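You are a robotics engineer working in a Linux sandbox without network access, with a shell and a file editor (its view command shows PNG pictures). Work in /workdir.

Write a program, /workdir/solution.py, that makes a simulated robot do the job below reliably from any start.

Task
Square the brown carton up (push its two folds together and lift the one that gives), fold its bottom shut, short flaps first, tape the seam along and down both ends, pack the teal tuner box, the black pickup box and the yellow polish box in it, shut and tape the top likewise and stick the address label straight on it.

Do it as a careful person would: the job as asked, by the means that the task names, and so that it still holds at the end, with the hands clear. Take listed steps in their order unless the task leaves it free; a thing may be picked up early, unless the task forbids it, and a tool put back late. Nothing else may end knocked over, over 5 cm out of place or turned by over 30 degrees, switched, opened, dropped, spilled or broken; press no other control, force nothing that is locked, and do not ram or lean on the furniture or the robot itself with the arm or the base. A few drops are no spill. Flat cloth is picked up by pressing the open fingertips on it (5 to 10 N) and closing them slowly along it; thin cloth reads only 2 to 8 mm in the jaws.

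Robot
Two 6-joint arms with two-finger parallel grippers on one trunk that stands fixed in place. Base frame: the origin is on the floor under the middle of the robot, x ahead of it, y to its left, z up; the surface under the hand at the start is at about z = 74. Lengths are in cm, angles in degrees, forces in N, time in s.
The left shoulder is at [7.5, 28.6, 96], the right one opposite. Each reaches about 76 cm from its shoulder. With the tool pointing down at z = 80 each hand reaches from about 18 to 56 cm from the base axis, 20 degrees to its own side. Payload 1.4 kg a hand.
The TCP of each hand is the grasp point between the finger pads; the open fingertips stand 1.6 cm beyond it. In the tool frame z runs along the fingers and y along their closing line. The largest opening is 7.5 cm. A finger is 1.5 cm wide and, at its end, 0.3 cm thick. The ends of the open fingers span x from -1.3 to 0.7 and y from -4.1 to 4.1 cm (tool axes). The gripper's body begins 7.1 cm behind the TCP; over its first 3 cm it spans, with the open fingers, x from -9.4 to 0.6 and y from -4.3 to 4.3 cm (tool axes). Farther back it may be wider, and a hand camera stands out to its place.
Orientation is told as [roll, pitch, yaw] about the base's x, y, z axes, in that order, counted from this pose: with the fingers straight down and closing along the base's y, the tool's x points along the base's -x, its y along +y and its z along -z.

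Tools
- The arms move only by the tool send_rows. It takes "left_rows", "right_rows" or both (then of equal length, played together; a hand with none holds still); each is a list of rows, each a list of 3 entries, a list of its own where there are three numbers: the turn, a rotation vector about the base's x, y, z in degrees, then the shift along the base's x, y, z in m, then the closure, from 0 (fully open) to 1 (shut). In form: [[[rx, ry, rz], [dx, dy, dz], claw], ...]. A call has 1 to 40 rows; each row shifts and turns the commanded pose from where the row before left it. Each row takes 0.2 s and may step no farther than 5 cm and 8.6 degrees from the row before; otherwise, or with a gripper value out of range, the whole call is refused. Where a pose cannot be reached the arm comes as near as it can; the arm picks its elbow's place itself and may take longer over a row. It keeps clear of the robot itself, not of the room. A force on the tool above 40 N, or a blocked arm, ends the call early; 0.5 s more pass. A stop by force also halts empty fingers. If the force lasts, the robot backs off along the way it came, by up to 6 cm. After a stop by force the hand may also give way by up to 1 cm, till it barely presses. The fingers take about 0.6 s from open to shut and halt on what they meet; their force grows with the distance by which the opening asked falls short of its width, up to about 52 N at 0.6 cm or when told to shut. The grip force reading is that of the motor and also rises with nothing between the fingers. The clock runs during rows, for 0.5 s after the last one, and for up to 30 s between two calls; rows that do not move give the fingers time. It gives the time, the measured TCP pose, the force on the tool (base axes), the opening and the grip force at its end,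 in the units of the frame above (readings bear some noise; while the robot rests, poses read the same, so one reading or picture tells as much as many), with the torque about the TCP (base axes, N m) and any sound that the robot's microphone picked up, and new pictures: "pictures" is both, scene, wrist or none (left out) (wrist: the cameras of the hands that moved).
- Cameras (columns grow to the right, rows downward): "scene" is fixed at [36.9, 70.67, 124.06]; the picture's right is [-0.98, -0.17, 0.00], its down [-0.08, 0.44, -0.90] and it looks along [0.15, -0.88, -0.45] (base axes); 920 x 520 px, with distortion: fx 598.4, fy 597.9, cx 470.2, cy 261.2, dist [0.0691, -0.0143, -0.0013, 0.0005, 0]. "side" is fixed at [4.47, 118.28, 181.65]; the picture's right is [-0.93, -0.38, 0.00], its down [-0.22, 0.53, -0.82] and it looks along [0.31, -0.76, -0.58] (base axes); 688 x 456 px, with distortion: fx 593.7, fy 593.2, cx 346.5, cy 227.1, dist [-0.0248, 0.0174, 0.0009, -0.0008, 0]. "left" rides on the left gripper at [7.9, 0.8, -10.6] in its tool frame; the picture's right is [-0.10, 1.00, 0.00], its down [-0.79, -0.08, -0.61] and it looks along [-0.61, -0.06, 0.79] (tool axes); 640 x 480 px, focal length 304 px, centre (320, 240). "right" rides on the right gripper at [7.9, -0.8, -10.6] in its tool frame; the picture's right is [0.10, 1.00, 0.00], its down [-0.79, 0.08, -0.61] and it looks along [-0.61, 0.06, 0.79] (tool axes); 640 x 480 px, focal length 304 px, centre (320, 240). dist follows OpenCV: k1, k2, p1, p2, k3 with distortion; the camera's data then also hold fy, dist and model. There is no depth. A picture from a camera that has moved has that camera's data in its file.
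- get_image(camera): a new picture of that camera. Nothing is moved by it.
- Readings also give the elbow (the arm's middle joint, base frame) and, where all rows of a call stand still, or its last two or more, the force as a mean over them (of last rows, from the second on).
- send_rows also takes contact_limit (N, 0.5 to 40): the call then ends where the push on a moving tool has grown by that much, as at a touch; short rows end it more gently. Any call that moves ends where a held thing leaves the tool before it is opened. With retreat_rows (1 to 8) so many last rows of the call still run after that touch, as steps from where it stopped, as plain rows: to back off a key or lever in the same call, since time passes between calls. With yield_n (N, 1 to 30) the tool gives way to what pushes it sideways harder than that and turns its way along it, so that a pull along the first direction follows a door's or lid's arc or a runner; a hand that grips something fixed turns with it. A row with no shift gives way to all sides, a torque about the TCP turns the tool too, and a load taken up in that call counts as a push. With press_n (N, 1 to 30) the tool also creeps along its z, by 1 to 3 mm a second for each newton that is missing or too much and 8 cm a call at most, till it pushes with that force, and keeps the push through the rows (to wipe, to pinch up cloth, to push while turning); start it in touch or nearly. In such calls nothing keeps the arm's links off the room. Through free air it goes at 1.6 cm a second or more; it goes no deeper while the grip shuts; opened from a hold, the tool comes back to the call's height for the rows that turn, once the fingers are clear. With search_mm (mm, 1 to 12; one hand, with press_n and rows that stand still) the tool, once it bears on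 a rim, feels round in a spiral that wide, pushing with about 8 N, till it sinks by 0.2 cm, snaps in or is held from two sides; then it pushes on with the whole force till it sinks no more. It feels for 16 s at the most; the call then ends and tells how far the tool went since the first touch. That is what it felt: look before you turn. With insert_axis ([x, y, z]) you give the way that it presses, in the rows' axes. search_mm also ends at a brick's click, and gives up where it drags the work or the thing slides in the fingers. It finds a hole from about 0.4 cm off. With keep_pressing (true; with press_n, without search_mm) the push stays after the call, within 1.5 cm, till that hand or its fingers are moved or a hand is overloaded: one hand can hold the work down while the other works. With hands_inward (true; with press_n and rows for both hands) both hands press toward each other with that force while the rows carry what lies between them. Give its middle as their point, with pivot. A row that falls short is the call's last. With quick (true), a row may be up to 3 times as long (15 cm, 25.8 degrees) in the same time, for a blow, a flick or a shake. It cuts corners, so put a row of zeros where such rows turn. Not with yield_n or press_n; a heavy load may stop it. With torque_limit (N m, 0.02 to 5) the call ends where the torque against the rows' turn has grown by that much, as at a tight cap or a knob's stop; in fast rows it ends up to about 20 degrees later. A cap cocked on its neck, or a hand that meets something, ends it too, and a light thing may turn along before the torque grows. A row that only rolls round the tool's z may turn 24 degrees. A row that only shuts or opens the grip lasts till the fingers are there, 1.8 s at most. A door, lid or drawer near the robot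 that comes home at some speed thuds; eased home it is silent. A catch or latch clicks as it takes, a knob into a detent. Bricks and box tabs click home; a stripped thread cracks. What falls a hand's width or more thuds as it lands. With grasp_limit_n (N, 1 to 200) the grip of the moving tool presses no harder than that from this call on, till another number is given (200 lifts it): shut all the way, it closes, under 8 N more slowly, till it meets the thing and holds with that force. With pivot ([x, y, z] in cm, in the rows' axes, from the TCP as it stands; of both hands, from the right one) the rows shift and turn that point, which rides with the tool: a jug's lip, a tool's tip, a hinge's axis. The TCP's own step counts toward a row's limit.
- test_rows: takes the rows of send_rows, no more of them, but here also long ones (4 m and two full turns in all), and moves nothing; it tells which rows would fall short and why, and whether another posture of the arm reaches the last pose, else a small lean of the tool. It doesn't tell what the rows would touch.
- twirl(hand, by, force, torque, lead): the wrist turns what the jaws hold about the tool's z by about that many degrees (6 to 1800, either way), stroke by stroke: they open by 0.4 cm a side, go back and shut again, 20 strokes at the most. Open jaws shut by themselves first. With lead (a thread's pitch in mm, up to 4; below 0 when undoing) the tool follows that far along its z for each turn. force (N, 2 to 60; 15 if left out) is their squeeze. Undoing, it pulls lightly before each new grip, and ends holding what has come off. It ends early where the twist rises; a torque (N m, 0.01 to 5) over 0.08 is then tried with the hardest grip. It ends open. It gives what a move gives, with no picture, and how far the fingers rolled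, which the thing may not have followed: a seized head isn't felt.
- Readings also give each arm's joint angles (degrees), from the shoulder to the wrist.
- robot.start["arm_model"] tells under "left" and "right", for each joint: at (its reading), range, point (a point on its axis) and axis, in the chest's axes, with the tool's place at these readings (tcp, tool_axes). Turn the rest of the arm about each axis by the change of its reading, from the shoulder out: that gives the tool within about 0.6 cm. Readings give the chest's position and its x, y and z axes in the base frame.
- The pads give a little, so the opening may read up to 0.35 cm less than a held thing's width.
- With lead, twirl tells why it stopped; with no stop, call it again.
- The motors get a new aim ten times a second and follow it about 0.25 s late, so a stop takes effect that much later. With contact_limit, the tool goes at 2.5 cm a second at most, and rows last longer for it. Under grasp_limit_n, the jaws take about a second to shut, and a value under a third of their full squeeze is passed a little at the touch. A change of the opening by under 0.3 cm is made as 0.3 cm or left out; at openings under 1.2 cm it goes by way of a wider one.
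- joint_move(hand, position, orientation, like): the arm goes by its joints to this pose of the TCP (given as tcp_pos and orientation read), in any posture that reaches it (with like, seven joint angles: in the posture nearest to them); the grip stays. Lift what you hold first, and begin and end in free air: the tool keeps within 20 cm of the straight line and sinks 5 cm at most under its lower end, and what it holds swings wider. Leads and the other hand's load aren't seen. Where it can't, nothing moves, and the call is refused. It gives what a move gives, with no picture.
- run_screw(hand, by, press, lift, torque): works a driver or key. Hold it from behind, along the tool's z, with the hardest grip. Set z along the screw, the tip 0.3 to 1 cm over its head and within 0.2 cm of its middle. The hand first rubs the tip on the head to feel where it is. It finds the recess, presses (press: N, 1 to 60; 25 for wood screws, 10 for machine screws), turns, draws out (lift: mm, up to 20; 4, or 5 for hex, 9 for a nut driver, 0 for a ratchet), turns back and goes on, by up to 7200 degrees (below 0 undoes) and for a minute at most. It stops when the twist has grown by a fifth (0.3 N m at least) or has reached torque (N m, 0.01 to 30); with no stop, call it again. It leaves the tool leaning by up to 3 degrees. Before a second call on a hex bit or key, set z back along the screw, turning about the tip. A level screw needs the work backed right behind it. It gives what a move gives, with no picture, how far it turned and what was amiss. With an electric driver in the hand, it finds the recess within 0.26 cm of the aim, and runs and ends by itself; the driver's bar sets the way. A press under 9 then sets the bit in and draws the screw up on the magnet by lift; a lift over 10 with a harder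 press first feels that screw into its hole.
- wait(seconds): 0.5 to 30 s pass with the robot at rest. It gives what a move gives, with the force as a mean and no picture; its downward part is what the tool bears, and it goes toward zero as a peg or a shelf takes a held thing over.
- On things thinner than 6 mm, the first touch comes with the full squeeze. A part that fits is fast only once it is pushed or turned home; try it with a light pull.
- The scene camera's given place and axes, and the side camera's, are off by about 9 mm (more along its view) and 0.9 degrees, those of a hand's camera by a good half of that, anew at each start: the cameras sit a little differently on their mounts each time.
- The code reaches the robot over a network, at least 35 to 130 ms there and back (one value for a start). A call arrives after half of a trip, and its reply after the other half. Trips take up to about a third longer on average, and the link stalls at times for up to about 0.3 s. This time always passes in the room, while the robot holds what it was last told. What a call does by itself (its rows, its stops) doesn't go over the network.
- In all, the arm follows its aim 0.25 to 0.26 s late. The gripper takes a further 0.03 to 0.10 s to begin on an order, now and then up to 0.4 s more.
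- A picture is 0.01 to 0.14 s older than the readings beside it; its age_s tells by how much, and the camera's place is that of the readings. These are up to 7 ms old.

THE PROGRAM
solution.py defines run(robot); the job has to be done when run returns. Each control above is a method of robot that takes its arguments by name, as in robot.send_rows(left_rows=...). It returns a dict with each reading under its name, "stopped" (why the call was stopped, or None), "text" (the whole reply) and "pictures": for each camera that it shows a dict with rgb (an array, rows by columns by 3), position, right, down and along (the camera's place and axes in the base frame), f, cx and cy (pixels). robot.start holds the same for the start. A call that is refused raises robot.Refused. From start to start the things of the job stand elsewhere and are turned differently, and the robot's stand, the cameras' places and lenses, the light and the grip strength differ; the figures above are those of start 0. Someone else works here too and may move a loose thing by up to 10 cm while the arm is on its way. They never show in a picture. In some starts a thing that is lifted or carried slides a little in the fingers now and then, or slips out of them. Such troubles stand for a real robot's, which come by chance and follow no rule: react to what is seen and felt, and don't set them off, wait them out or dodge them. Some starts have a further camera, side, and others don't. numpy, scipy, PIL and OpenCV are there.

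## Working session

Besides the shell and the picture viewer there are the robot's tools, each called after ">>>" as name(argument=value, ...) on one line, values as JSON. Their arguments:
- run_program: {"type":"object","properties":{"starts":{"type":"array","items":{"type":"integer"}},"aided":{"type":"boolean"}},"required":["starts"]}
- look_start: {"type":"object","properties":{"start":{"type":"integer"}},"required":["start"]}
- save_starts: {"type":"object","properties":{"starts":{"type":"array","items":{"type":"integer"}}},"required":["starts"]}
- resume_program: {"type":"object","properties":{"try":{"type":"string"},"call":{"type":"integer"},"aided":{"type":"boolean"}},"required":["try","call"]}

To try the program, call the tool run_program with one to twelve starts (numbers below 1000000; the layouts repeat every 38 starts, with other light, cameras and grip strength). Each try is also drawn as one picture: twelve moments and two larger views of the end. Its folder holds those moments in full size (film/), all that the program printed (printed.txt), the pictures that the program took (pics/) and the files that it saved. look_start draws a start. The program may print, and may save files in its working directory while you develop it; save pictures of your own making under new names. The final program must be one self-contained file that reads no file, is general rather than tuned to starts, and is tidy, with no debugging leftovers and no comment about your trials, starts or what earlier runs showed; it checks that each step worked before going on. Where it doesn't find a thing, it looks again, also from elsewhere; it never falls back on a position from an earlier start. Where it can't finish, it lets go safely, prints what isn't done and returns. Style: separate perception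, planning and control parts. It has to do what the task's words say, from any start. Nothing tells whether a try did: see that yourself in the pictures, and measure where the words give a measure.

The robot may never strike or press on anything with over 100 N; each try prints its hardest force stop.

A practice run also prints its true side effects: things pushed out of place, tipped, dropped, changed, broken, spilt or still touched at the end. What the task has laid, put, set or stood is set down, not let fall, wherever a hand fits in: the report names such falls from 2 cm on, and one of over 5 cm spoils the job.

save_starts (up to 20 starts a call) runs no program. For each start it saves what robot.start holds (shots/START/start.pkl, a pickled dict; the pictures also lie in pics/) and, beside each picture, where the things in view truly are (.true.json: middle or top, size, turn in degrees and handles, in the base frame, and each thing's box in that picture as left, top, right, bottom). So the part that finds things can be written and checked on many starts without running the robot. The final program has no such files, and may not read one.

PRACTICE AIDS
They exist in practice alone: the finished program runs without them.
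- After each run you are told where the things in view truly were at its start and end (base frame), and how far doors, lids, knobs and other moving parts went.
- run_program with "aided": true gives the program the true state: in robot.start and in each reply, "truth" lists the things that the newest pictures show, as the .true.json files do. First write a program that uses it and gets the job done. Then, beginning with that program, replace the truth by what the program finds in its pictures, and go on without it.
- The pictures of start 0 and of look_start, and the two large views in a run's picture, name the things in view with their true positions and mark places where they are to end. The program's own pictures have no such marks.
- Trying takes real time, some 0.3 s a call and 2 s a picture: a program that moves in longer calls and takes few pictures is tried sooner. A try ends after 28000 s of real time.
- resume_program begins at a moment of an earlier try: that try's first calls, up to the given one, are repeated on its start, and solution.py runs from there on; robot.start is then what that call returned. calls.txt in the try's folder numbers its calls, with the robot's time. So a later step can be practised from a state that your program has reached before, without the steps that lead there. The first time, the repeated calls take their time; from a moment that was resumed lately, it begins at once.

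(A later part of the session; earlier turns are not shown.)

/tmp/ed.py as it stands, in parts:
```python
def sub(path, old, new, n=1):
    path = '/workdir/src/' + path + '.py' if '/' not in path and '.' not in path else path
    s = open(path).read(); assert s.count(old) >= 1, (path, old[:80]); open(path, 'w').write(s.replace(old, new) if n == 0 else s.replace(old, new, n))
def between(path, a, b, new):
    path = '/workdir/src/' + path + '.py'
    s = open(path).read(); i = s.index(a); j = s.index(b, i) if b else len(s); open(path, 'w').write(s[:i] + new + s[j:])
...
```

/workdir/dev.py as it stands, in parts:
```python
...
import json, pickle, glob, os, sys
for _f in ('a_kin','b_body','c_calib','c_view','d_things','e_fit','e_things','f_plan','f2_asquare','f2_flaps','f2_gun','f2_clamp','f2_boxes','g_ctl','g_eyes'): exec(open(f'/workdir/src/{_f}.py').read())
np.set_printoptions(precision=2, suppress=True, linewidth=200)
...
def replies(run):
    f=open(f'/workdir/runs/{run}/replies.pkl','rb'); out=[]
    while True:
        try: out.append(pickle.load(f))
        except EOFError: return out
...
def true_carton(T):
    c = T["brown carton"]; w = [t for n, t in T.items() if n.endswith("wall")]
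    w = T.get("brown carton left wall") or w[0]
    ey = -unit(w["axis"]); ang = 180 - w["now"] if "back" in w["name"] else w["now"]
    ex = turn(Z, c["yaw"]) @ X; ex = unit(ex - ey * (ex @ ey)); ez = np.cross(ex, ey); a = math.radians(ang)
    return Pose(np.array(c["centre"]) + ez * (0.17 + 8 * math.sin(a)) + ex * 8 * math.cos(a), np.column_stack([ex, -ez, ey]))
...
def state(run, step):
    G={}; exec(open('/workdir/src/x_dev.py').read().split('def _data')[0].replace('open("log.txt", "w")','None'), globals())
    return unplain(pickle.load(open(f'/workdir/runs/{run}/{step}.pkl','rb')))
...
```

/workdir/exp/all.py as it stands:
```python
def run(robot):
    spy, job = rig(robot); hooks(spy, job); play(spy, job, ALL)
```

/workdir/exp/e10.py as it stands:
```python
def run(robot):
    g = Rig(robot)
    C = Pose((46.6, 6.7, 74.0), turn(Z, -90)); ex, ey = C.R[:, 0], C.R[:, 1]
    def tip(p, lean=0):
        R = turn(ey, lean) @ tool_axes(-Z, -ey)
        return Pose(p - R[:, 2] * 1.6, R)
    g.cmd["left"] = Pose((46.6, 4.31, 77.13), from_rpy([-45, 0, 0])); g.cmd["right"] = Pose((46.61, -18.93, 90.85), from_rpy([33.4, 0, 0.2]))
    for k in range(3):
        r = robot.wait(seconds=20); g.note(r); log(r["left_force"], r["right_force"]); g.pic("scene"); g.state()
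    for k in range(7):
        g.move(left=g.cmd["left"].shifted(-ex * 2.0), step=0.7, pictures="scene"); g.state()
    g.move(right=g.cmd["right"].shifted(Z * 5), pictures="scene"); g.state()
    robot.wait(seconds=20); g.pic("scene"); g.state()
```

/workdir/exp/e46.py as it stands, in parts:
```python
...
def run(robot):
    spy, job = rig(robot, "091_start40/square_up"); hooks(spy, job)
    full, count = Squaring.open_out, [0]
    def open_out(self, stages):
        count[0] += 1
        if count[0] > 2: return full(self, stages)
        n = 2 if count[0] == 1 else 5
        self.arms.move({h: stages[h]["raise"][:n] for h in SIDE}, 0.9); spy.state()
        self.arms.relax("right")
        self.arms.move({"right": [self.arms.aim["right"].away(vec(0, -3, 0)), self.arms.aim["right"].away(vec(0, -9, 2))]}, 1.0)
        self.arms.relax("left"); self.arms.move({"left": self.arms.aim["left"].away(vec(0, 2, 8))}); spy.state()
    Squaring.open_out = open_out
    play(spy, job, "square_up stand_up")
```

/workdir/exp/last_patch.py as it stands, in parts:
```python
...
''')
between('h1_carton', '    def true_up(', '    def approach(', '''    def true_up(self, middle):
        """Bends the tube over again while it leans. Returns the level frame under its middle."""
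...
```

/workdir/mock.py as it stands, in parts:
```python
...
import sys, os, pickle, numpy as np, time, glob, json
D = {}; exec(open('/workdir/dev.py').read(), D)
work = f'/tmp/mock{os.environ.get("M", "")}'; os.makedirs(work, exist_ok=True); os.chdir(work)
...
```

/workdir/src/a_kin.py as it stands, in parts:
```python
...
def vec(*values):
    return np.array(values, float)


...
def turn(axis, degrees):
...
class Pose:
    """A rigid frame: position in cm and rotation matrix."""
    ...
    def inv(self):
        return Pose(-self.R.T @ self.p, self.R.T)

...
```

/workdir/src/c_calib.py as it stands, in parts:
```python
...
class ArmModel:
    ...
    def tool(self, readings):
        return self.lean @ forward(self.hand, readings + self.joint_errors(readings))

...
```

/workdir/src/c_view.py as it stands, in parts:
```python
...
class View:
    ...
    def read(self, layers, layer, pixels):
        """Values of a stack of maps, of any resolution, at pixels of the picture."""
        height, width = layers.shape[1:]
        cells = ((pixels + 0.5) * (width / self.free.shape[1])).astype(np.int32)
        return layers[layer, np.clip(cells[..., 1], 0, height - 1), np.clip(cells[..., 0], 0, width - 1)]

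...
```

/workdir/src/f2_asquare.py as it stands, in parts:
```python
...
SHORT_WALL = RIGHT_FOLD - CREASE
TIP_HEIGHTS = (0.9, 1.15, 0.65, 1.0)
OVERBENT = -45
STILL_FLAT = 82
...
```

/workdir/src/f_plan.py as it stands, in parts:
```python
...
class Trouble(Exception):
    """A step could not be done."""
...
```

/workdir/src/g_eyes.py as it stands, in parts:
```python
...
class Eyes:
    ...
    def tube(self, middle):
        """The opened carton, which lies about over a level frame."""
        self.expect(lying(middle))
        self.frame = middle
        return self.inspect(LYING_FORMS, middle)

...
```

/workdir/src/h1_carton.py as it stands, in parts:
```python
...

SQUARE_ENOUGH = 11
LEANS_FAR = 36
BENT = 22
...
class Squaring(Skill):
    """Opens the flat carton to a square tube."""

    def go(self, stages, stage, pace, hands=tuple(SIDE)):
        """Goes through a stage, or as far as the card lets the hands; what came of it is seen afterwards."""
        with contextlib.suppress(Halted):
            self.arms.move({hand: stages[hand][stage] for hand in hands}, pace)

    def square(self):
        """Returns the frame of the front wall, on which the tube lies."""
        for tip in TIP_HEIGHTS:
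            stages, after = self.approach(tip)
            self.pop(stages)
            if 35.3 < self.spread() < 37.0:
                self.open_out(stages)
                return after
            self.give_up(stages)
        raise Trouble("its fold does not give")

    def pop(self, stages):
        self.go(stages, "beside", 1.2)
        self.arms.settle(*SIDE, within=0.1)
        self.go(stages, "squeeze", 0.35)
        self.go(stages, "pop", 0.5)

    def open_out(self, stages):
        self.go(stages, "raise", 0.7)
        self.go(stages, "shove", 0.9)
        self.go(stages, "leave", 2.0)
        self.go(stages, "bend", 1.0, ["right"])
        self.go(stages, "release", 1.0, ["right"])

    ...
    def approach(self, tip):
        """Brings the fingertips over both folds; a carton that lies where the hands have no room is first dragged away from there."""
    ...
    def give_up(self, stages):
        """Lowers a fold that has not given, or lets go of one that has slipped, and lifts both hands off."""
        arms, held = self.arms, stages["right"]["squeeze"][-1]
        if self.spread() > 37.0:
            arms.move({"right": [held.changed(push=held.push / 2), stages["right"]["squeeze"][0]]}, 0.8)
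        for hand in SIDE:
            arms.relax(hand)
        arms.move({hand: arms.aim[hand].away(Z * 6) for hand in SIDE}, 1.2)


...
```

```bash
cd /workdir && cat src/g_ctl.py
```

```text
# ---------------------------------------------------------------- control: moving the arms

OTHER = {"left": "right", "right": "left"}
JOINT_LAG = vec(0.07, 0.12, 0.08, 0.33, 0.27, 0.32)
JOINT_DROOP = vec(-0.07, 0.13, -0.02, -0.04, -0.05, -0.05)


class Arms:
    """Moves both arms in true coordinates, by way of their models."""

    def __init__(self, robot, room):
        self.robot, self.room, self.reply = robot, room, robot.start
        self.models = {hand: ArmModel(hand) for hand in SIDE}
        self.opening = {hand: self.gap(hand) for hand in SIDE}
        self.load = {hand: None for hand in SIDE}
        self.weight = {hand: (0.0, FINGERTIP) for hand in SIDE}
        self.lag = {hand: JOINT_DROOP for hand in SIDE}
        self.command, self.aim, self.trim, self.sounds, self.stopped = {}, {}, {}, [], set()
        for hand in SIDE:
            self.rebase(hand)

    def rebase(self, hand):
        """Finds the command that the robot holds for an arm from where that stands, if it presses on nothing."""
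        q = self.readings(hand)
        self.command[hand] = forward(hand, q + np.degrees(self.carrying(hand, q) / JOINT_STIFFNESS) + self.lag[hand] - JOINT_DROOP)
        self.trim[hand], self.aim[hand] = np.zeros(6), Aim(self.pose(hand), gap=self.opening[hand])

    def recalibrate(self, models):
        self.models = models
        for hand in SIDE:
            self.aim[hand] = Aim(self.pose(hand), gap=self.opening[hand])

    def readings(self, hand):
        return np.delete(np.array(self.reply[hand + "_joint angles"], float), 2)

    def angles(self, hand):
        """The readings, less what the gears give under the tool's load."""
        q = self.readings(hand)
        if not (self.weight[hand][0] or hand in self.aim and self.aim[hand].push.any()):
            return q
        own = weight_torques(hand, q)
        borne = np.radians(inverse(hand, self.command[hand]) - q - self.lag[hand] + JOINT_DROOP) * JOINT_STIFFNESS
        return q + gear_errors(own - borne) - gear_errors(own)

    def pose(self, hand):
        return self.models[hand].tool(self.angles(hand))

    def gap(self, hand):
        return float(self.reply[hand + "_finger_gap"])

    def force(self, hand):
        return np.array(self.reply[hand + "_force"], float)

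    def posture(self, hand):
        return Posture(hand, inverse(hand, self.pose(hand)), self.gap(hand), self.load[hand])

    def carrying(self, hand, q):
        weight, middle = self.weight[hand]
        return joint_torques(hand, q, Z * weight, forward(hand, q)(middle))

    def commands_for(self, hand, track):
        """The poses to command so that the soft, rubbing joints follow a list of aims."""
        commands, last = [self.command[hand]], self.models[hand].readings(self.aim[hand].pose)
        for aim in track:
            q = self.models[hand].readings(aim.pose)
            self.lag[hand], last = np.clip(self.lag[hand] + q - last, -JOINT_LAG, JOINT_LAG), q
            torques = joint_torques(hand, q, aim.push, forward(hand, q)(aim.point)) + self.carrying(hand, q)
            q = q + torques * JOINT_GIVE + self.lag[hand] + self.trim[hand] - JOINT_DROOP
            commands.append(forward(hand, np.clip(q, JOINT_LOW + 0.7, JOINT_HIGH - 0.7)))
        return commands

    def send(self, rows, options):
        """Returns whether all the rows ran."""
        try:
            self.reply = self.robot.send_rows(**rows, **options)
        except self.robot.Refused:
            return False
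        self.sounds += (self.reply.get("heard") or "").replace(",", " ").split()
        return not self.reply["stopped"] and "out of reach" not in self.reply["text"]

    def play(self, tracks, **options):
        """Plays lists of aims, one aim a row."""
        commands = {hand: self.commands_for(hand, track) for hand, track in tracks.items()}
        rows = {hand: [] for hand in tracks}
        for k in range(len(next(iter(tracks.values())))):
            steps = {hand: (poses[k + 1].p - poses[k].p, rotvec(poses[k + 1].R @ poses[k].R.T)) for hand, poses in commands.items()}
            parts = int(max(max(np.linalg.norm(shift) / 4.8, np.linalg.norm(spin) / 8.3) for shift, spin in steps.values())) + 1
            for hand, (shift, spin) in steps.items():
                if tracks[hand][k].gap is not None:
                    self.opening[hand] = tracks[hand][k].gap
                claw = float(np.clip(1 - self.opening[hand] / FULL_GAP, 0, 1))
                rows[hand] += [[(spin / parts).tolist(), (shift / parts / 100).tolist(), claw]] * parts
        count = len(next(iter(rows.values())))
        calls = math.ceil(count / 40)
        for k in range(calls):
            part = slice(k * count // calls, (k + 1) * count // calls)
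            if not self.send({hand + "_rows": rows[hand][part] for hand in rows}, options):
                for hand in tracks:
                    self.opening[hand] = FULL_GAP * (1 - rows[hand][part][0][2])
                self.take_stock(tracks)
                raise Halted(f"the {' or '.join(tracks)} arm was stopped")
        for hand, track in tracks.items():
            self.command[hand], self.aim[hand] = commands[hand][-1], track[-1].changed(gap=self.opening[hand])

    def take_stock(self, moved):
        """Notes what a stop has changed, in the hands that moved and in the one that it names."""
        why = self.reply["stopped"] or ""
        for hand in SIDE:
            if f"({hand} hand): the held thing left" in why:
                self.unload(hand)
            if hand in moved or f"({hand} hand)" in why:
                self.rebase(hand)
        self.stopped = set(SIDE)

    def move(self, goals, pace=2.5, rest=0, **options):
        """Moves along straight lines through a pose or aim, or a list of them, for each hand; pace is in cm a row."""
        goals = {hand: [g if isinstance(g, Aim) else Aim(g) for g in (goal if isinstance(goal, list) else [goal])]
                 for hand, goal in goals.items()}
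        tracks = {hand: [self.aim[hand]] for hand in goals}
        for k in range(max(map(len, goals.values()))):
            legs = {hand: (tracks[hand][-1], aims[min(k, len(aims) - 1)]) for hand, aims in goals.items()}
            length = max(max(a.pose.gap(b.pose)[0], a.pose.gap(b.pose)[1] / 3, np.linalg.norm(a.push - b.push) / 5)
                         for a, b in legs.values())
            count = max(1, math.ceil(length / pace))
            for hand, (a, b) in legs.items():
                tracks[hand] += [a.toward(b, (n + 1) / count) for n in range(count)]
        self.play({hand: track[1:] + track[-1:] * rest for hand, track in tracks.items()}, **options)

    def grip(self, hand, gap, **options):
        self.play({hand: [self.aim[hand].changed(gap=gap)] * 2}, **options)

    def withdraw(self, hand, distance):
        """Draws a hand back along its fingers, and up or inward as far as its arm needs."""
        aim, other = self.aim[hand], self.posture(OTHER[hand])
        goals = [aim.away(unit(Z * up - Y * SIDE[hand] * inward - aim.pose.R[:, 2]) * distance)
                 for up, inward in ((0, 0), (0, 0.3), (0.4, 0.3), (0.4, 0.6), (0.8, 0.9))]
        self.move({hand: max(goals, key=lambda goal: min(1.5, self.room.ease(hand, goal, other, ignore=[CARTON])))}, 2.0)

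    def travel(self, hand, goal, ignore=(), pace=4.0):
        """Takes one arm to an aim by a free way."""
        if joint_margin(hand, goal.pose) < 1:
            raise Trouble(f"a place is out of the {hand} arm's reach")
        way = [inverse(hand, self.aim[hand].pose)]
        way += self.room.route(hand, way[0], inverse(hand, goal.pose), max(self.gap(hand), goal.gap or 0),
                               self.posture(OTHER[hand]), self.load[hand], ignore)
        track = []
        for a, b in zip(way, way[1:]):
            shift, spin = forward(hand, a).gap(forward(hand, b))
            count = math.ceil(max(shift * 1.1, spin / 1.9, np.abs(b - a).max() / 2) / pace + 0.01)
            track += [Aim(forward(hand, a + (b - a) * (n + 1) / count)) for n in range(count)]
        track[len(track) // 3:] = [aim.changed(gap=goal.gap) for aim in track[len(track) // 3:]]
        self.trim[hand] = np.zeros(6)
        self.play({hand: track + [goal]})
        if hand in self.stopped and self.load[hand] is None:
            self.stopped.remove(hand)
            self.rebase(hand)
            self.move({hand: goal})

    def rest(self, hand):
        if np.greater(self.aim[hand].pose.gap(REST[hand].pose), (1, 3)).any():
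            self.travel(hand, REST[hand])

    def unload(self, hand):
        self.load[hand], self.weight[hand] = None, (0.0, FINGERTIP)

    def come_off(self, hand):
        """Draws a hand out of whatever it is at. It lets go first, unless it carries something."""
        if self.gap(hand) < 1.0:
            self.unload(hand)
        with contextlib.suppress(Halted):
            self.relax(hand)
        with contextlib.suppress(Halted):
            if self.load[hand] is None and self.opening[hand] < self.gap(hand) - 0.1:
                self.grip(hand, min(FULL_GAP, self.gap(hand) + 2.0))
        aim, other = self.aim[hand], self.posture(OTHER[hand])
        ways = [unit(Z * up - aim.pose.R[:, 2] * back) for up, back in ((1, 1), (0.3, 1), (1, 0), (1, -0.5), (0, 1))]
        goals = [aim.away(way * distance) for distance in (8, 4) for way in ways]
        for goal in sorted(goals, key=lambda goal: -min(1.5, self.room.ease(hand, goal, other, self.load[hand], [CARTON])))[:3]:
            with contextlib.suppress(Halted):
                return self.move({hand: goal}, 1.5)

    def place(self, hand):
        return self.pose(hand)(self.aim[hand].point)

    def miss(self, hand):
        return self.place(hand) - self.aim[hand].place

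    def relax(self, hand):
        """Stops a hand's push, where it is."""
        self.move({hand: self.aim[hand].away(self.miss(hand))}, 1.0)

    def strain(self, hand):
        q = self.readings(hand)
        carried = np.degrees(self.carrying(hand, q) / JOINT_STIFFNESS)
        return inverse(hand, self.command[hand]) - q - carried - self.trim[hand] - self.lag[hand] + JOINT_DROOP

    def felt(self, hand):
        """The force with which the tool pushes, from how far the joints give way."""
        q = self.readings(hand)
        give = [np.degrees(joint_torques(hand, q, axis, forward(hand, q)(self.aim[hand].point)) / JOINT_STIFFNESS) for axis in (X, Y, Z)]
        return np.linalg.lstsq((np.array(give) / JOINT_LAG).T, self.strain(hand) / JOINT_LAG, rcond=None)[0]

    def stray(self, hand):
        """By how much a hand misses its aim, other than along its push."""
        miss, push = self.miss(hand), self.aim[hand].push
        return miss - push * (push @ miss) / max(push @ push, 1e-6)

    def settle(self, *hands, within=0.15):
        """Makes up for what is left of the joints' friction and of a load's weight."""
        for _ in range(3):
            off = [hand for hand in hands if np.linalg.norm(self.stray(hand)) > within]
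            if not off:
                return
            for hand in off:
                goal = self.aim[hand].pose.shifted(self.miss(hand) - self.stray(hand))
                self.trim[hand] = np.clip(self.trim[hand] + 0.7 * (inverse(hand, goal) - inverse(hand, self.pose(hand))), -4, 4)
            self.play({hand: [self.aim[hand]] for hand in off})

    def look(self, hand, slack=9):
        picture = self.robot.get_image(camera=hand)["pictures"][hand]
        in_the_way = np.vstack([self.posture(OTHER[hand]).bulk, self.posture(hand).upper_arm])
        return View(hand, picture, self.angles(hand), self.gap(hand), self.models[hand], in_the_way, slack)
```

```bash
cd /workdir; cat > /tmp/pops2.py <<'EOF'
exec(open('/workdir/dev.py').read())
import re
for name in ('095_start57','095_start58','095_start55','095_start64','095_start61','091_start53','091_start51'):
    run='/workdir/runs/'+name
    S=state(name,'square_up'); M=S['arms']['models']; off=S['offset']
    print(name, 'offset',off)
    for n,r,T in replies(name):
        if not 57<=n<=63: continue
        c=T['brown carton']
        P=M['right'].tool(np.delete(np.array(r['right_joint angles'],float),2))
        flat=Pose((*(np.array(c['centre'])+off)[:2],74),turn(Z,c['yaw']))
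        if flat.R[1,0]>0: flat=flat@Pose(R=turn(Z,180))
        Q=flat.inv()@P
        print('  ',n,Q(vec(0.7,-3.75,1.6)),flat.R.T@np.array(r['right_force']), c['centre'], c.get('size'))
    print('  pics', [ (k,v) for k,v in T.items() if 'wall' in k][:1])
EOF
python3 /tmp/pops2.py | cut -c1-220
```

```text
095_start57 offset [-0.  -0.5  0. ]
   57 [27.5 -3.8  1.1] [0.4 0.6 1.5] [50.8, 11.4, 74.2] [22.0, 10.1, 0.4]
   58 [27.7 -3.8  0.9] [ 1.5 -2.1  1.5] [50.8, 11.4, 74.2] [22.0, 10.1, 0.4]
   59 [27.6 -3.8  0.8] [ 1.5 -1.2  0.5] [50.8, 11.4, 74.2] [22.0, 10.1, 0.4]
   60 [27.6 -3.8  0.8] [ 1.6 -1.9  1. ] [50.8, 11.4, 74.2] [22.0, 10.1, 0.4]
   61 [26.5 -3.3  0.9] [ 8.7 -2.2  0.8] [51.1, 11.7, 74.2] [22.0, 10.1, 0.4]
   62 [20.1 -3.5 10.2] [ 0.7  0.1 -2.6] [51.1, 11.7, 74.2] [22.0, 10.1, 0.4]
  pics [('brown carton back wall', {'name': 'brown carton back wall', 'centre': [46.2, -3.4, 75.1], 'moves': 'turns', 'axis': [-0.95, 0.3, 0.0], 'pivot': [42.8, -13.8, 74.9], 'now': 178.0, 'shut_open': [90.0, 0.0], 'n': 
095_start58 offset [0.1 0.4 0. ]
   57 [27.3 -2.2  1.1] [0.6 0.3 2.1] [46.3, 10.9, 74.2] [22.0, 10.1, 0.4]
   58 [27.5 -2.2  0.8] [ 1.7 -1.8  0.7] [46.3, 10.9, 74.2] [22.0, 10.1, 0.4]
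   59 [27.5 -2.1  0.9] [-0.8  0.3 -0.9] [46.3, 10.9, 74.2] [22.0, 10.1, 0.4]
   60 [27.5 -2.1  0.9] [-1.3  0.5 -0.6] [46.3, 10.9, 74.2] [22.0, 10.1, 0.4]
   61 [26.6 -1.8  1.1] [ 7.2 -2.1  0.9] [46.5, 11.4, 74.2] [22.0, 10.1, 0.4]
   62 [20.7 -2.3  9.9] [ 0.7  0.4 -2.3] [46.4, 11.4, 74.2] [22.0, 10.1, 0.4]
  pics [('brown carton right wall', {'name': 'brown carton right wall', 'centre': [43.9, -7.3, 74.5], 'moves': 'turns', 'axis': [-0.99, 0.14, 0.0], 'pivot': [45.0, 0.7, 74.3], 'now': 2.0, 'shut_open': [90.0, 0.0], 'n': 2
095_start55 offset [ 0.3 -0.4  0. ]
   57 [27.3 -3.6  7.8] [-0.3  0.8  0.7] [45.4, 8.8, 74.2] [22.0, 10.1, 0.4]
   58 [27.5  2.2  8. ] [ 0.3  0.9 -0.8] [45.4, 8.8, 74.2] [22.0, 10.1, 0.4]
   61 [27.6  2.5  1.3] [-0.9 -0.2  2.5] [45.4, 8.8, 74.2] [22.0, 10.1, 0.4]
   62 [27.5  2.7  1.2] [-0.2 -2.9  5.6] [45.4, 8.8, 74.2] [22.0, 10.1, 0.4]
   63 [27.4  2.6  1.1] [ 0.4 -3.1  4.7] [45.4, 8.8, 74.2] [22.0, 10.1, 0.4]
  pics [('brown carton back wall', {'name': 'brown carton back wall', 'centre': [38.2, 9.7, 79.2], 'moves': 'turns', 'axis': [0.0, 0.0, -1.0], 'pivot': [29.7, 2.7, 79.2], 'now': 89.6, 'shut_open': [90.0, 0.0], 'n': 428})
095_start64 offset [-0.1 -0.1  0. ]
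   57 [27.5 -2.   7.9] [ 0.5 -0.7  1.1] [48.9, 8.4, 74.2] [22.0, 10.1, 0.4]
   58 [27.6 -0.4  7.9] [-0.  -2.1  0. ] [48.9, 8.4, 74.2] [22.0, 10.1, 0.4]
   61 [27.6 -0.4  7.9] [-0.3 -2.   0.3] [48.9, 8.4, 74.2] [22.0, 10.1, 0.4]
   62 [27.6 -0.7  7.9] [-0.3  2.6 -1.1] [48.9, 8.4, 74.2] [22.0, 10.1, 0.4]
  pics [('brown carton back wall', {'name': 'brown carton back wall', 'centre': [38.4, 5.8, 79.2], 'moves': 'turns', 'axis': [0.0, 0.0, -1.0], 'pivot': [29.8, -1.1, 79.2], 'now': 89.5, 'shut_open': [90.0, 0.0], 'n': 423}
095_start61 offset [ 0.2 -0.   0. ]
   57 [27.5 -1.9  1.1] [-0.3 -0.5  1.7] [48.6, 13.3, 74.2] [22.0, 10.1, 0.4]
   58 [27.6 -1.9  0.9] [-0.4 -0.4  1.6] [48.6, 13.3, 74.2] [22.0, 10.1, 0.4]
   59 [27.6 -1.9  0.9] [-0.1 -0.3  1. ] [48.6, 13.3, 74.2] [22.0, 10.1, 0.4]
   60 [26.7 -1.9  1. ] [ 6.3 -0.9  0.7] [48.7, 13.7, 74.2] [22.0, 10.1, 0.4]
   61 [24.1 -2.1  9.2] [ 9.6 -0.1  0.9] [48.6, 14.5, 74.2] [22.0, 10.1, 0.4]
   63 [17.2 -2.2 14.9] [ 2.2  0.5 10.3] [48.2, 13.4, 75.1] [22.0, 10.1, 0.4]
  pics [('brown carton right wall', {'name': 'brown carton right wall', 'centre': [34.0, -7.4, 79.2], 'moves': 'turns', 'axis': [0.0, 0.0, -1.0], 'pivot': [38.9, -13.7, 79.2], 'now': 90.1, 'shut_open': [90.0, 0.0], 'n': 
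091_start53 offset [-0.1  0.2  0. ]
   57 [27.5 -2.   1.2] [-0.3  0.3  1.2] [46.5, 10.5, 74.2] [22.0, 10.1, 0.4]
   58 [27.6 -2.   0.9] [ 0.3 -1.1  1.2] [46.5, 10.5, 74.2] [22.0, 10.1, 0.4]
   59 [27.6 -2.   0.9] [-0.2 -1.1  1.6] [46.5, 10.5, 74.2] [22.0, 10.1, 0.4]
   60 [27.6 -2.   0.9] [ 0.3 -1.   2. ] [46.5, 10.5, 74.2] [22.0, 10.1, 0.4]
   61 [26.5 -1.9  1. ] [ 7.  -2.9  0.9] [46.6, 11.0, 74.2] [22.0, 10.1, 0.4]
   62 [20.9 -1.8  9.6] [-0.2  3.6 -0.9] [46.5, 11.0, 74.2] [22.0, 10.1, 0.4]
  pics [('brown carton left wall', {'name': 'brown carton left wall', 'centre': [51.8, 5.5, 79.2], 'moves': 'turns', 'axis': [0.0, 0.0, -1.0], 'pivot': [46.8, 11.7, 79.2], 'now': 90.0, 'shut_open': [90.0, 0.0], 'n': 422}
091_start51 offset [-0.2 -0.2  0. ]
   57 [27.4 -3.5  1.1] [-0.2 -0.2  1.7] [49.2, 13.2, 74.2] [22.0, 10.1, 0.4]
   58 [27.5 -3.4  0.9] [1.  0.4 2.1] [49.2, 13.2, 74.2] [22.0, 10.1, 0.4]
   59 [27.5 -3.4  0.9] [-0.1  0.5  1.5] [49.2, 13.2, 74.2] [22.0, 10.1, 0.4]
   60 [27.6 -3.5  0.9] [0.5 0.4 1.7] [49.2, 13.2, 74.2] [22.0, 10.1, 0.4]
   61 [26.6 -3.5  1.1] [ 7.2 -0.9  3.3] [49.4, 13.6, 74.2] [22.0, 10.1, 0.4]
   62 [25.8 -3.3  8.5] [13.  -2.   0.1] [49.4, 14.8, 76.3] [22.0, 10.1, 0.4]
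  pics [('brown carton right wall', {'name': 'brown carton right wall', 'centre': [34.2, -7.2, 79.2], 'moves': 'turns', 'axis': [0.0, 0.0, -1.0], 'pivot': [39.2, -13.5, 79.2], 'now': 90.4, 'shut_open': [90.0, 0.0], 'n': 
```

```bash
cd /workdir && cat > /tmp/p.py <<'EOF'
from ed import *
sub('f2_asquare','TIP_HEIGHTS = (0.9, 1.15, 0.65, 1.0)\n','')
sub('h1_carton','''SQUARE_ENOUGH = 11
''','''FOLD_HEIGHT = 0.8
FOLD_GIVEN = (35.3, 37.0)
SQUARE_ENOUGH = 11
''')
sub('h1_carton','''    """Opens the flat carton to a square tube."""

''','''    """Opens the flat carton to a square tube."""

    tip = FOLD_HEIGHT

''')
between('h1_carton','''        """Returns the frame of the front wall, on which the tube lies."""''','''        raise Trouble("its fold does not give")''','''        """Returns the frame of the front wall, on which the tube lies.

        The right fingertip has to meet the fold's narrow edge: above that it slips over, below it lifts the carton still flat.
        """
        for _ in range(5):
            stages, after = self.approach(self.tip)
            self.pop(stages)
            spread = self.spread()
            if FOLD_GIVEN[0] < spread < FOLD_GIVEN[1]:
                self.open_out(stages)
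                return after
            self.give_up(stages)
            self.tip += 0.17 if spread > FOLD_GIVEN[0] else -0.23
            if not 0.05 < self.tip < 1.3:
                self.tip = FOLD_HEIGHT + 0.15
''')
sub('h1_carton','if self.spread() > 37.0:','if self.spread() > FOLD_GIVEN[1]:')
EOF
python3 /tmp/p.py && sed -n 28,56p src/h1_carton.py && cat ed.py b.sh build.sh m.sh; grep -rn TIP_HEIGHTS src exp/e41.py mock* *.py | head
```

```text
        """Goes through a stage, or as far as the card lets the hands; what came of it is seen afterwards."""
        with contextlib.suppress(Halted):
            self.arms.move({hand: stages[hand][stage] for hand in hands}, pace)

    def square(self):
        """Returns the frame of the front wall, on which the tube lies.

        The right fingertip has to meet the fold's narrow edge: above that it slips over, below it lifts the carton still flat.
        """
        for _ in range(5):
            stages, after = self.approach(self.tip)
            self.pop(stages)
            spread = self.spread()
            if FOLD_GIVEN[0] < spread < FOLD_GIVEN[1]:
                self.open_out(stages)
                return after
            self.give_up(stages)
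            self.tip += 0.17 if spread > FOLD_GIVEN[0] else -0.23
            if not 0.05 < self.tip < 1.3:
                self.tip = FOLD_HEIGHT + 0.15
        raise Trouble("its fold does not give")

    def pop(self, stages):
        self.go(stages, "beside", 1.2)
        self.arms.settle(*SIDE, within=0.1)
        self.go(stages, "squeeze", 0.35)
        self.go(stages, "pop", 0.5)

    def open_out(self, stages):
def sub(path, old, new, n=1):
    path = '/workdir/src/' + path + '.py' if '/' not in path and '.' not in path else path
    s = open(path).read(); assert s.count(old) >= 1, (path, old[:80]); open(path, 'w').write(s.replace(old, new) if n == 0 else s.replace(old, new, n))
def between(path, a, b, new):
    path = '/workdir/src/' + path + '.py'
    s = open(path).read(); i = s.index(a); j = s.index(b, i) if b else len(s); open(path, 'w').write(s[:i] + new + s[j:])
def app(path, new): open('/workdir/src/' + path + '.py', 'a').write(new)
#!/bin/bash
cd /workdir; ./build.sh src/a_kin.py src/b_body.py src/c_calib.py src/c_view.py src/d_things.py src/e_fit.py src/e_things.py src/f_plan.py src/f2_*.py src/g_ctl.py src/g_eyes.py src/h[0-9]_*.py src/x_dev.py "$@"
#!/bin/bash
# build.sh files... -> solution.py
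cd /workdir; cat "$@" > solution.py; python3 -m py_compile solution.py
#!/bin/bash
# mock on two cores: m.sh [layouts...]
cd /workdir; export OMP_NUM_THREADS=1
if [ $# = 0 ]; then A=h0; B=h1; else A=""; B=""; k=0; for i in "$@"; do if [ $((k%2)) = 0 ]; then A="$A $i"; else B="$B $i"; fi; k=$((k+1)); done; fi
M=a python3 mock.py $A > /tmp/a.txt 2>&1 &
if [ -n "$B" ]; then M=b python3 mock.py $B > /tmp/b.txt 2>&1; else : > /tmp/b.txt; fi; wait
cat /tmp/a.txt /tmp/b.txt | grep -v "^trouble in\|^all done" | sed 's/all done//; s/trouble in \([a-z_0-9]*\) .*/\1/' | tr -d '"' | sed -z 's/\n    robot time/ t/g' | cut -c1-260
solution.py:1181:TIP_HEIGHTS = (0.9, 1.15, 0.65, 1.0)
solution.py:2306:        for tip in TIP_HEIGHTS:
```

```bash
cd /workdir && ./b.sh exp/e41.py exp/all.py && SHEAR=5 WHY=1 ./m.sh 30 31 32 33 35 36 | tail -30
```

```text
30  t 671 cpu 55 []
32 tidy_up t 668 cpu 47 [!! TROUBLE there is no room to turn the tape gun ['do:2909', 'tidy_up:2999', 'swing:2626', 'g:3083', 'plan_swing:1796']\n]
35  t 666 cpu 53 []
31  t 661 cpu 58 []
33 
  no room right 1.3 look_at
     0 [40.6 -3.8 95.4] {'other': 0.9} t 718 cpu 47 []
36  t 687 cpu 58 []
```

```bash
cd /workdir && cat src/h9_job.py src/f2_gun.py
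```

```text
# ---------------------------------------------------------------- the job

class Job:
    def __init__(self, robot):
        self.eyes = Eyes(Arms(robot, Room()))
        self.arms, self.room = self.eyes.arms, self.eyes.room
        self.squaring, self.carrying, self.folding = Squaring(self.eyes), Carrying(self.eyes), Folding(self.eyes)
        self.taping, self.packing, self.labelling = Taping(self.eyes), Packing(self.eyes), Labelling(self.eyes)
        self.bench = self.gun_home = self.taped = None

    def do(self, step, tries=3):
        """Does a step; after a mishap the hands let go, and it is begun again from what is seen then."""
        for attempt in range(tries):
            try:
                return step(again=attempt > 0)
            except Exception:
                self.let_go()
                if attempt == tries - 1:
                    raise

    def let_go(self):
        """Takes the hands clear of the work, and sets down what they carry."""
        arms = self.arms
        with contextlib.suppress(Trouble):
            self.packing.back_out()
        for hand in SIDE:
            arms.come_off(hand)
        for hand in ("right", "left") * 2:
            try:
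                if hand == "left" and arms.load[hand] is not None:
                    self.taping.lay_down()
                arms.rest(hand)
            except Trouble:
                arms.come_off(hand)

    def look_round(self, again):
        self.eyes.survey()
        self.bench, self.gun_home = plan_work_place(self.room, self.eyes.table), self.eyes.places[GUN]

    def square_up(self, again):
        self.squaring.true_up(self.squaring.square() if CARTON in self.eyes.places else self.eyes.frame)

    def stand_up(self, again):
        eyes = self.eyes
        if again:
            eyes.inspect(standing_forms(OPEN_HEIGHT, UPRIGHT) + LYING_FORMS, eyes.frame.toward(self.bench, 0.5))
        if not eyes.carton.stands:
            self.carrying.stand_up(self.bench)
        self.carrying.shift(self.bench)

    def fold(self, again):
        if again:
            self.eyes.standing(*FLAP_STATES)
            if self.eyes.flaps[1].max() < BENT:
                self.carrying.shift(self.bench)
        self.folding.fold()

    def tape(self, again):
        if again:
            self.eyes.standing(HALF_SHUT, SHUT)
            self.carrying.lift_to(self.bench, HALF_SHUT, SHUT)
            if GUN not in self.room.blocks:
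                self.eyes.note(GUN, self.eyes.seek(GUN))
        else:
            self.arms.sounds.clear()
            self.taped = np.zeros(sum(TAPE_CELLS), bool)
        aside = self.folding.hold_down("rip" in self.arms.sounds)
        first, last = self.taping.tape(aside)
        self.taping.lay_down()
        self.taped = self.eyes.tape(self.taped | np.repeat((first, False, last), TAPE_CELLS))
        if not self.taped.all():
            raise Trouble("the tape does not lie along the whole seam and down both ends")

    def turn_over(self, again):
        if again:
            self.eyes.inspect(TURNING_FORMS, self.bench)
        if self.eyes.carton.below == OPEN_HEIGHT:
            self.carrying.turn_over(self.bench)
        self.carrying.shift(self.bench)

    def pack(self, again):
        if again:
            self.eyes.standing(UPRIGHT)
        for name in BOXES:
            self.packing.pack(name)
        self.eyes.standing(UPRIGHT)
        self.carrying.lift_to(self.bench, UPRIGHT)

    def label(self, again):
        eyes, labelling = self.eyes, self.labelling
        spot = None
        if again:
            eyes.standing(SHUT)
            spot = eyes.label()
        if spot is None:
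            self.arms.rest("left")
            style, spot = labelling.peel()
            labelling.lay(style, spot)
        labelling.press(spot)
        spot = eyes.label()
        if spot is None or abs(wrap(spot.yaw - eyes.carton.pose.yaw, 180)) > 8:
            raise Trouble("the label does not lie straight on the carton")

    def tidy_up(self, again):
        self.taping.swing([self.gun_home])
        for hand in SIDE:
            self.arms.rest(hand)


def run(robot):
    job = Job(robot)
    steps = [("finding the things", job.look_round), ("squaring the carton up", job.square_up), ("standing it on end", job.stand_up),
             ("folding its bottom", job.fold), ("taping its bottom", job.tape), ("turning it over", job.turn_over),
             ("packing the boxes", job.pack), ("folding its top", job.fold), ("taping its top", job.tape),
             ("sticking the label on", job.label), ("putting the tape gun back", job.tidy_up)]
    for k, (name, step) in enumerate(steps):
        try:
            job.do(step)
        except Exception as trouble:
            print(f"Stopped while {name}: {trouble}. Not done: {', '.join(name for name, _ in steps[k:])}.")
            return
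    print("The carton is packed, taped and labelled.")


# ---------------------------------------------------------------- planning: the tape gun

def handle_grasp(along, pitch, camera):
    """The tool's pose in the gun's frame, with the hand's camera toward the nose (1) or the handle's end (-1)."""
    return Pose((along, HANDLE_Y, -0.5), tool_axes(turn(Y, -pitch) @ -Z, X * camera))


TAPE_FORCE = 8.0
GUN_TILT = 7.0
TAPING_GRASP = handle_grasp(-6.0, 0, 1)
PARKS = [Pose((x, y, TABLE_Z + GUN_WIDTH / 2), turn(Z, heading)) @ Pose(-ROLL)
         for x, y, heading in itertools.product(range(32, 41, 2), range(22, 33, 2), (25, 32, 39, 46, 53))]


def gun_load(grasp):
    return placed(GUN_BALLS, grasp.inv())


def swing_poses(start, goal, count=6):
    """Poses of the lying gun on the way from one pose to another, turning about its roll."""
    hub = Pose(ROLL)
    return [(start @ hub).toward(goal @ hub, k / (count - 1)) @ hub.inv() for k in range(count)]


def swing_options(poses):
    for along, pitch in itertools.product((-7.5, -9.0, -10.5), (20, 10, 0, -10, -20, -30)):
        aims = [Aim(pose @ handle_grasp(along, pitch, -1), gap=0.0) for pose in poses]
        first, last = aims[0].changed(gap=6.0), aims[-1].changed(gap=6.0)
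        yield abs(pitch) / 40 + abs(along + 9) / 10, [first.away(Z * 6), first] + aims + [last, last.away(Z * 6)]


def plan_swing(room, start, goals, other):
    """The left hand's aims that drag the lying gun to the first of some poses that it can be brought to."""
    for goal in goals:
        poses = swing_poses(start, goal)
        if min(room.space(pose(GUN_BALLS[:, :3]), [GUN]) for pose in poses[1:]) < 2.0:
            continue
        touched = [[block.on(pose) for block in GUN_BLOCKS[:2]] for pose in poses[:1] * 2 + poses + poses[-1:] * 2]
        aims = room.rank("left", swing_options(poses), other, ignore=(GUN, "table"), touched=touched, least=0.1, enough=2.0)[1]
        if aims:
            return aims, goal
    raise Trouble("there is no room to turn the tape gun")


def taking_aims(gun, grasp=TAPING_GRASP):
    around = Aim(gun @ grasp, gap=6.0)
    return [around.away(Z * 6), around]


def taking_ease(room, gun):
    return min(room.ease("left", aim, ignore=(GUN, "table")) for aim in taking_aims(gun))


def park_worth(room, table, gun):
    """How well the gun lies on the table, clear of other things, and to hand for taping."""
    place = min(room.space(gun(GUN_BALLS[:, :3]), [GUN]) - 2.1, -table.distances(gun(GUN_MIDDLE) - Z * 10) - 1.5)
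    return place if place < 0 else min(place, taking_ease(room, gun))


def plan_parks(room, table):
    """The poses in which the gun may lie for the left hand to take it up for taping, the best first."""
    return sorted(PARKS, key=lambda gun: np.linalg.norm(gun(ROLL)[:2] - (36, 28)) / 30 - park_worth(room, table, gun))[:12]


def gun_on(carton, along, height, handle, tilt):
    """The gun with its roller at a place over the seam, its handle raised by an angle from the way it goes and tilted to the left."""
    nose = turn(Y, -handle) @ -X
    axes = carton.pose.R @ turn(X, -tilt) @ np.column_stack([nose, np.cross(Y, nose), Y])
    return Pose(carton.pose(along, 0, height) - axes @ ROLLER, axes)


def roller_aim(carton, grasp, along, height, handle, ahead=0.0, up=0.0):
    """The left hand's aim that puts the roller at a place over the seam and presses it ahead and up.
    Beside the right wall the gun leans away from the other arm."""
    gun = gun_on(carton, along, height, handle, np.interp(along, (-10, -1), (GUN_TILT, 0)))
    return Aim(gun @ grasp, carton.pose.R @ vec(ahead, 0, up), grasp.inv()(ROLLER), 0.0)


def taping_strokes(carton, grasp=TAPING_GRASP):
    """The aims of the strokes that lay the tape up the right wall, along the seam and down the left wall, and cut it."""
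    end, top, press = WALL_HALF[0] + CARD / 2 + ROLLER_RADIUS, SHUT_HEIGHT + ROLLER_RADIUS, TAPE_FORCE
    strokes = {"near": [(-end - 3, 0.6, 88), (-end - 0.6, 0.6, 88)],
               "start": [(-end, 0.6, 88, press)],
               "up": [(-end, 0.2, 88, press), (-end, 4.4, 88, press)],
               "over": [(-end - 0.4, 4.4, 88), (-end - 0.4, top + 1.5, 88), (-9.3, top + 1.2, 88)],
               "land": [(-9.3, top, 88), (-9.3, top, 88, 0, -press)],
               "on": [(-6.8, top, 86, 0, -press - 1)],
               "along": [(-1, top, 68, 0, -press - 1), (5, top, 52, 0, -press), (9.9, top, 42, 0, -press)],
               "beyond": [(9.9, top + 0.7, 42), (end + 0.9, top + 0.7, 38), (end + 0.8, 4.2, 36)],
               "meet": [(end, 4.2, 36), (end, 4.2, 36, -press)],
               "down": [(end, 0.3, 36, -press)],
               "cut": [(end, -0.7, 38, -4), (end, -0.7, 58, -4), (end + 3, -0.2, 52)],
               "cut again": [(end + 0.5, 0.3, 46), (end, 0.3, 46, -5), (end, 0.3, 62, -5), (end + 3, 0.3, 52)]}
    return {name: [roller_aim(carton, grasp, *station) for station in stations] for name, stations in strokes.items()}


def plan_hold(room, carton, far):
    """The right hand's aims that hold the flaps down and those that make way, clear of the left hand's strokes with the gun."""
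    strokes = taping_strokes(carton)
    if min(aim.margin("left") for aims in strokes.values() for aim in aims) < 3:
        raise Trouble("the carton stands where it cannot be taped")
    early, late = (Sweep([aim.posture("left", gun_load(TAPING_GRASP)) for name in names for aim in strokes[name]])
                   for names in (("near", "up", "over", "on"), ("along", "beyond", "down", "cut")))
    waiting, conditions = strokes["on"][-1].posture("left", gun_load(TAPING_GRASP)), dict(ignore=[CARTON], least=0.5, enough=3.0)
    stations = hold_stations(far)
    touched = [carton.blocks(90, np.add(angles, 8)) for _, angles, _ in stations[:1] + stations + stations[-1:]]
    hold = room.choose("right", hold_options(carton, stations), [None] * len(stations) + [early, waiting], touched=touched, **conditions)
    return hold[:-1], hold[-1:] + room.choose("right", aside_options(carton, hold[-1]), [waiting, waiting, late], **conditions)


WORK_PLACES = ((41, 2, 38), (43.5, -1, 38), (41, -1, 38), (43.5, 2, 41), (41, 5, 39), (43.5, -4, 36), (38.5, 2, 43), (38.5, 5, 43))


def plan_work_place(room, table):
    """The level frame at which the carton is folded and taped: well on the table, with room to take the gun and for its strokes."""
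    def worth(frame):
        cartons = [standing(frame, below) for below in (OPEN_HEIGHT, SHUT_HEIGHT)]
        aims = [aim for carton in cartons for stroke in taping_strokes(carton).values() for aim in stroke]
        then = room.having(CARTON, [cartons[0].hull(SHUT_HEIGHT)])
        return min(min(room.clearance(aim.posture("left", gun_load(TAPING_GRASP)), ignore=(GUN, CARTON, "table")) for aim in aims),
                   room.space(outline(cartons[0].hull()), [CARTON]) - 1, -table.distances(frame.p - Z * 19) - 8.5,
                   max(park_worth(then, table, gun) for gun in PARKS) + 0.5, 2.0)

    return max((Pose((x, y, TABLE_Z), turn(Z, heading)) for x, y, heading in WORK_PLACES), key=worth)
```

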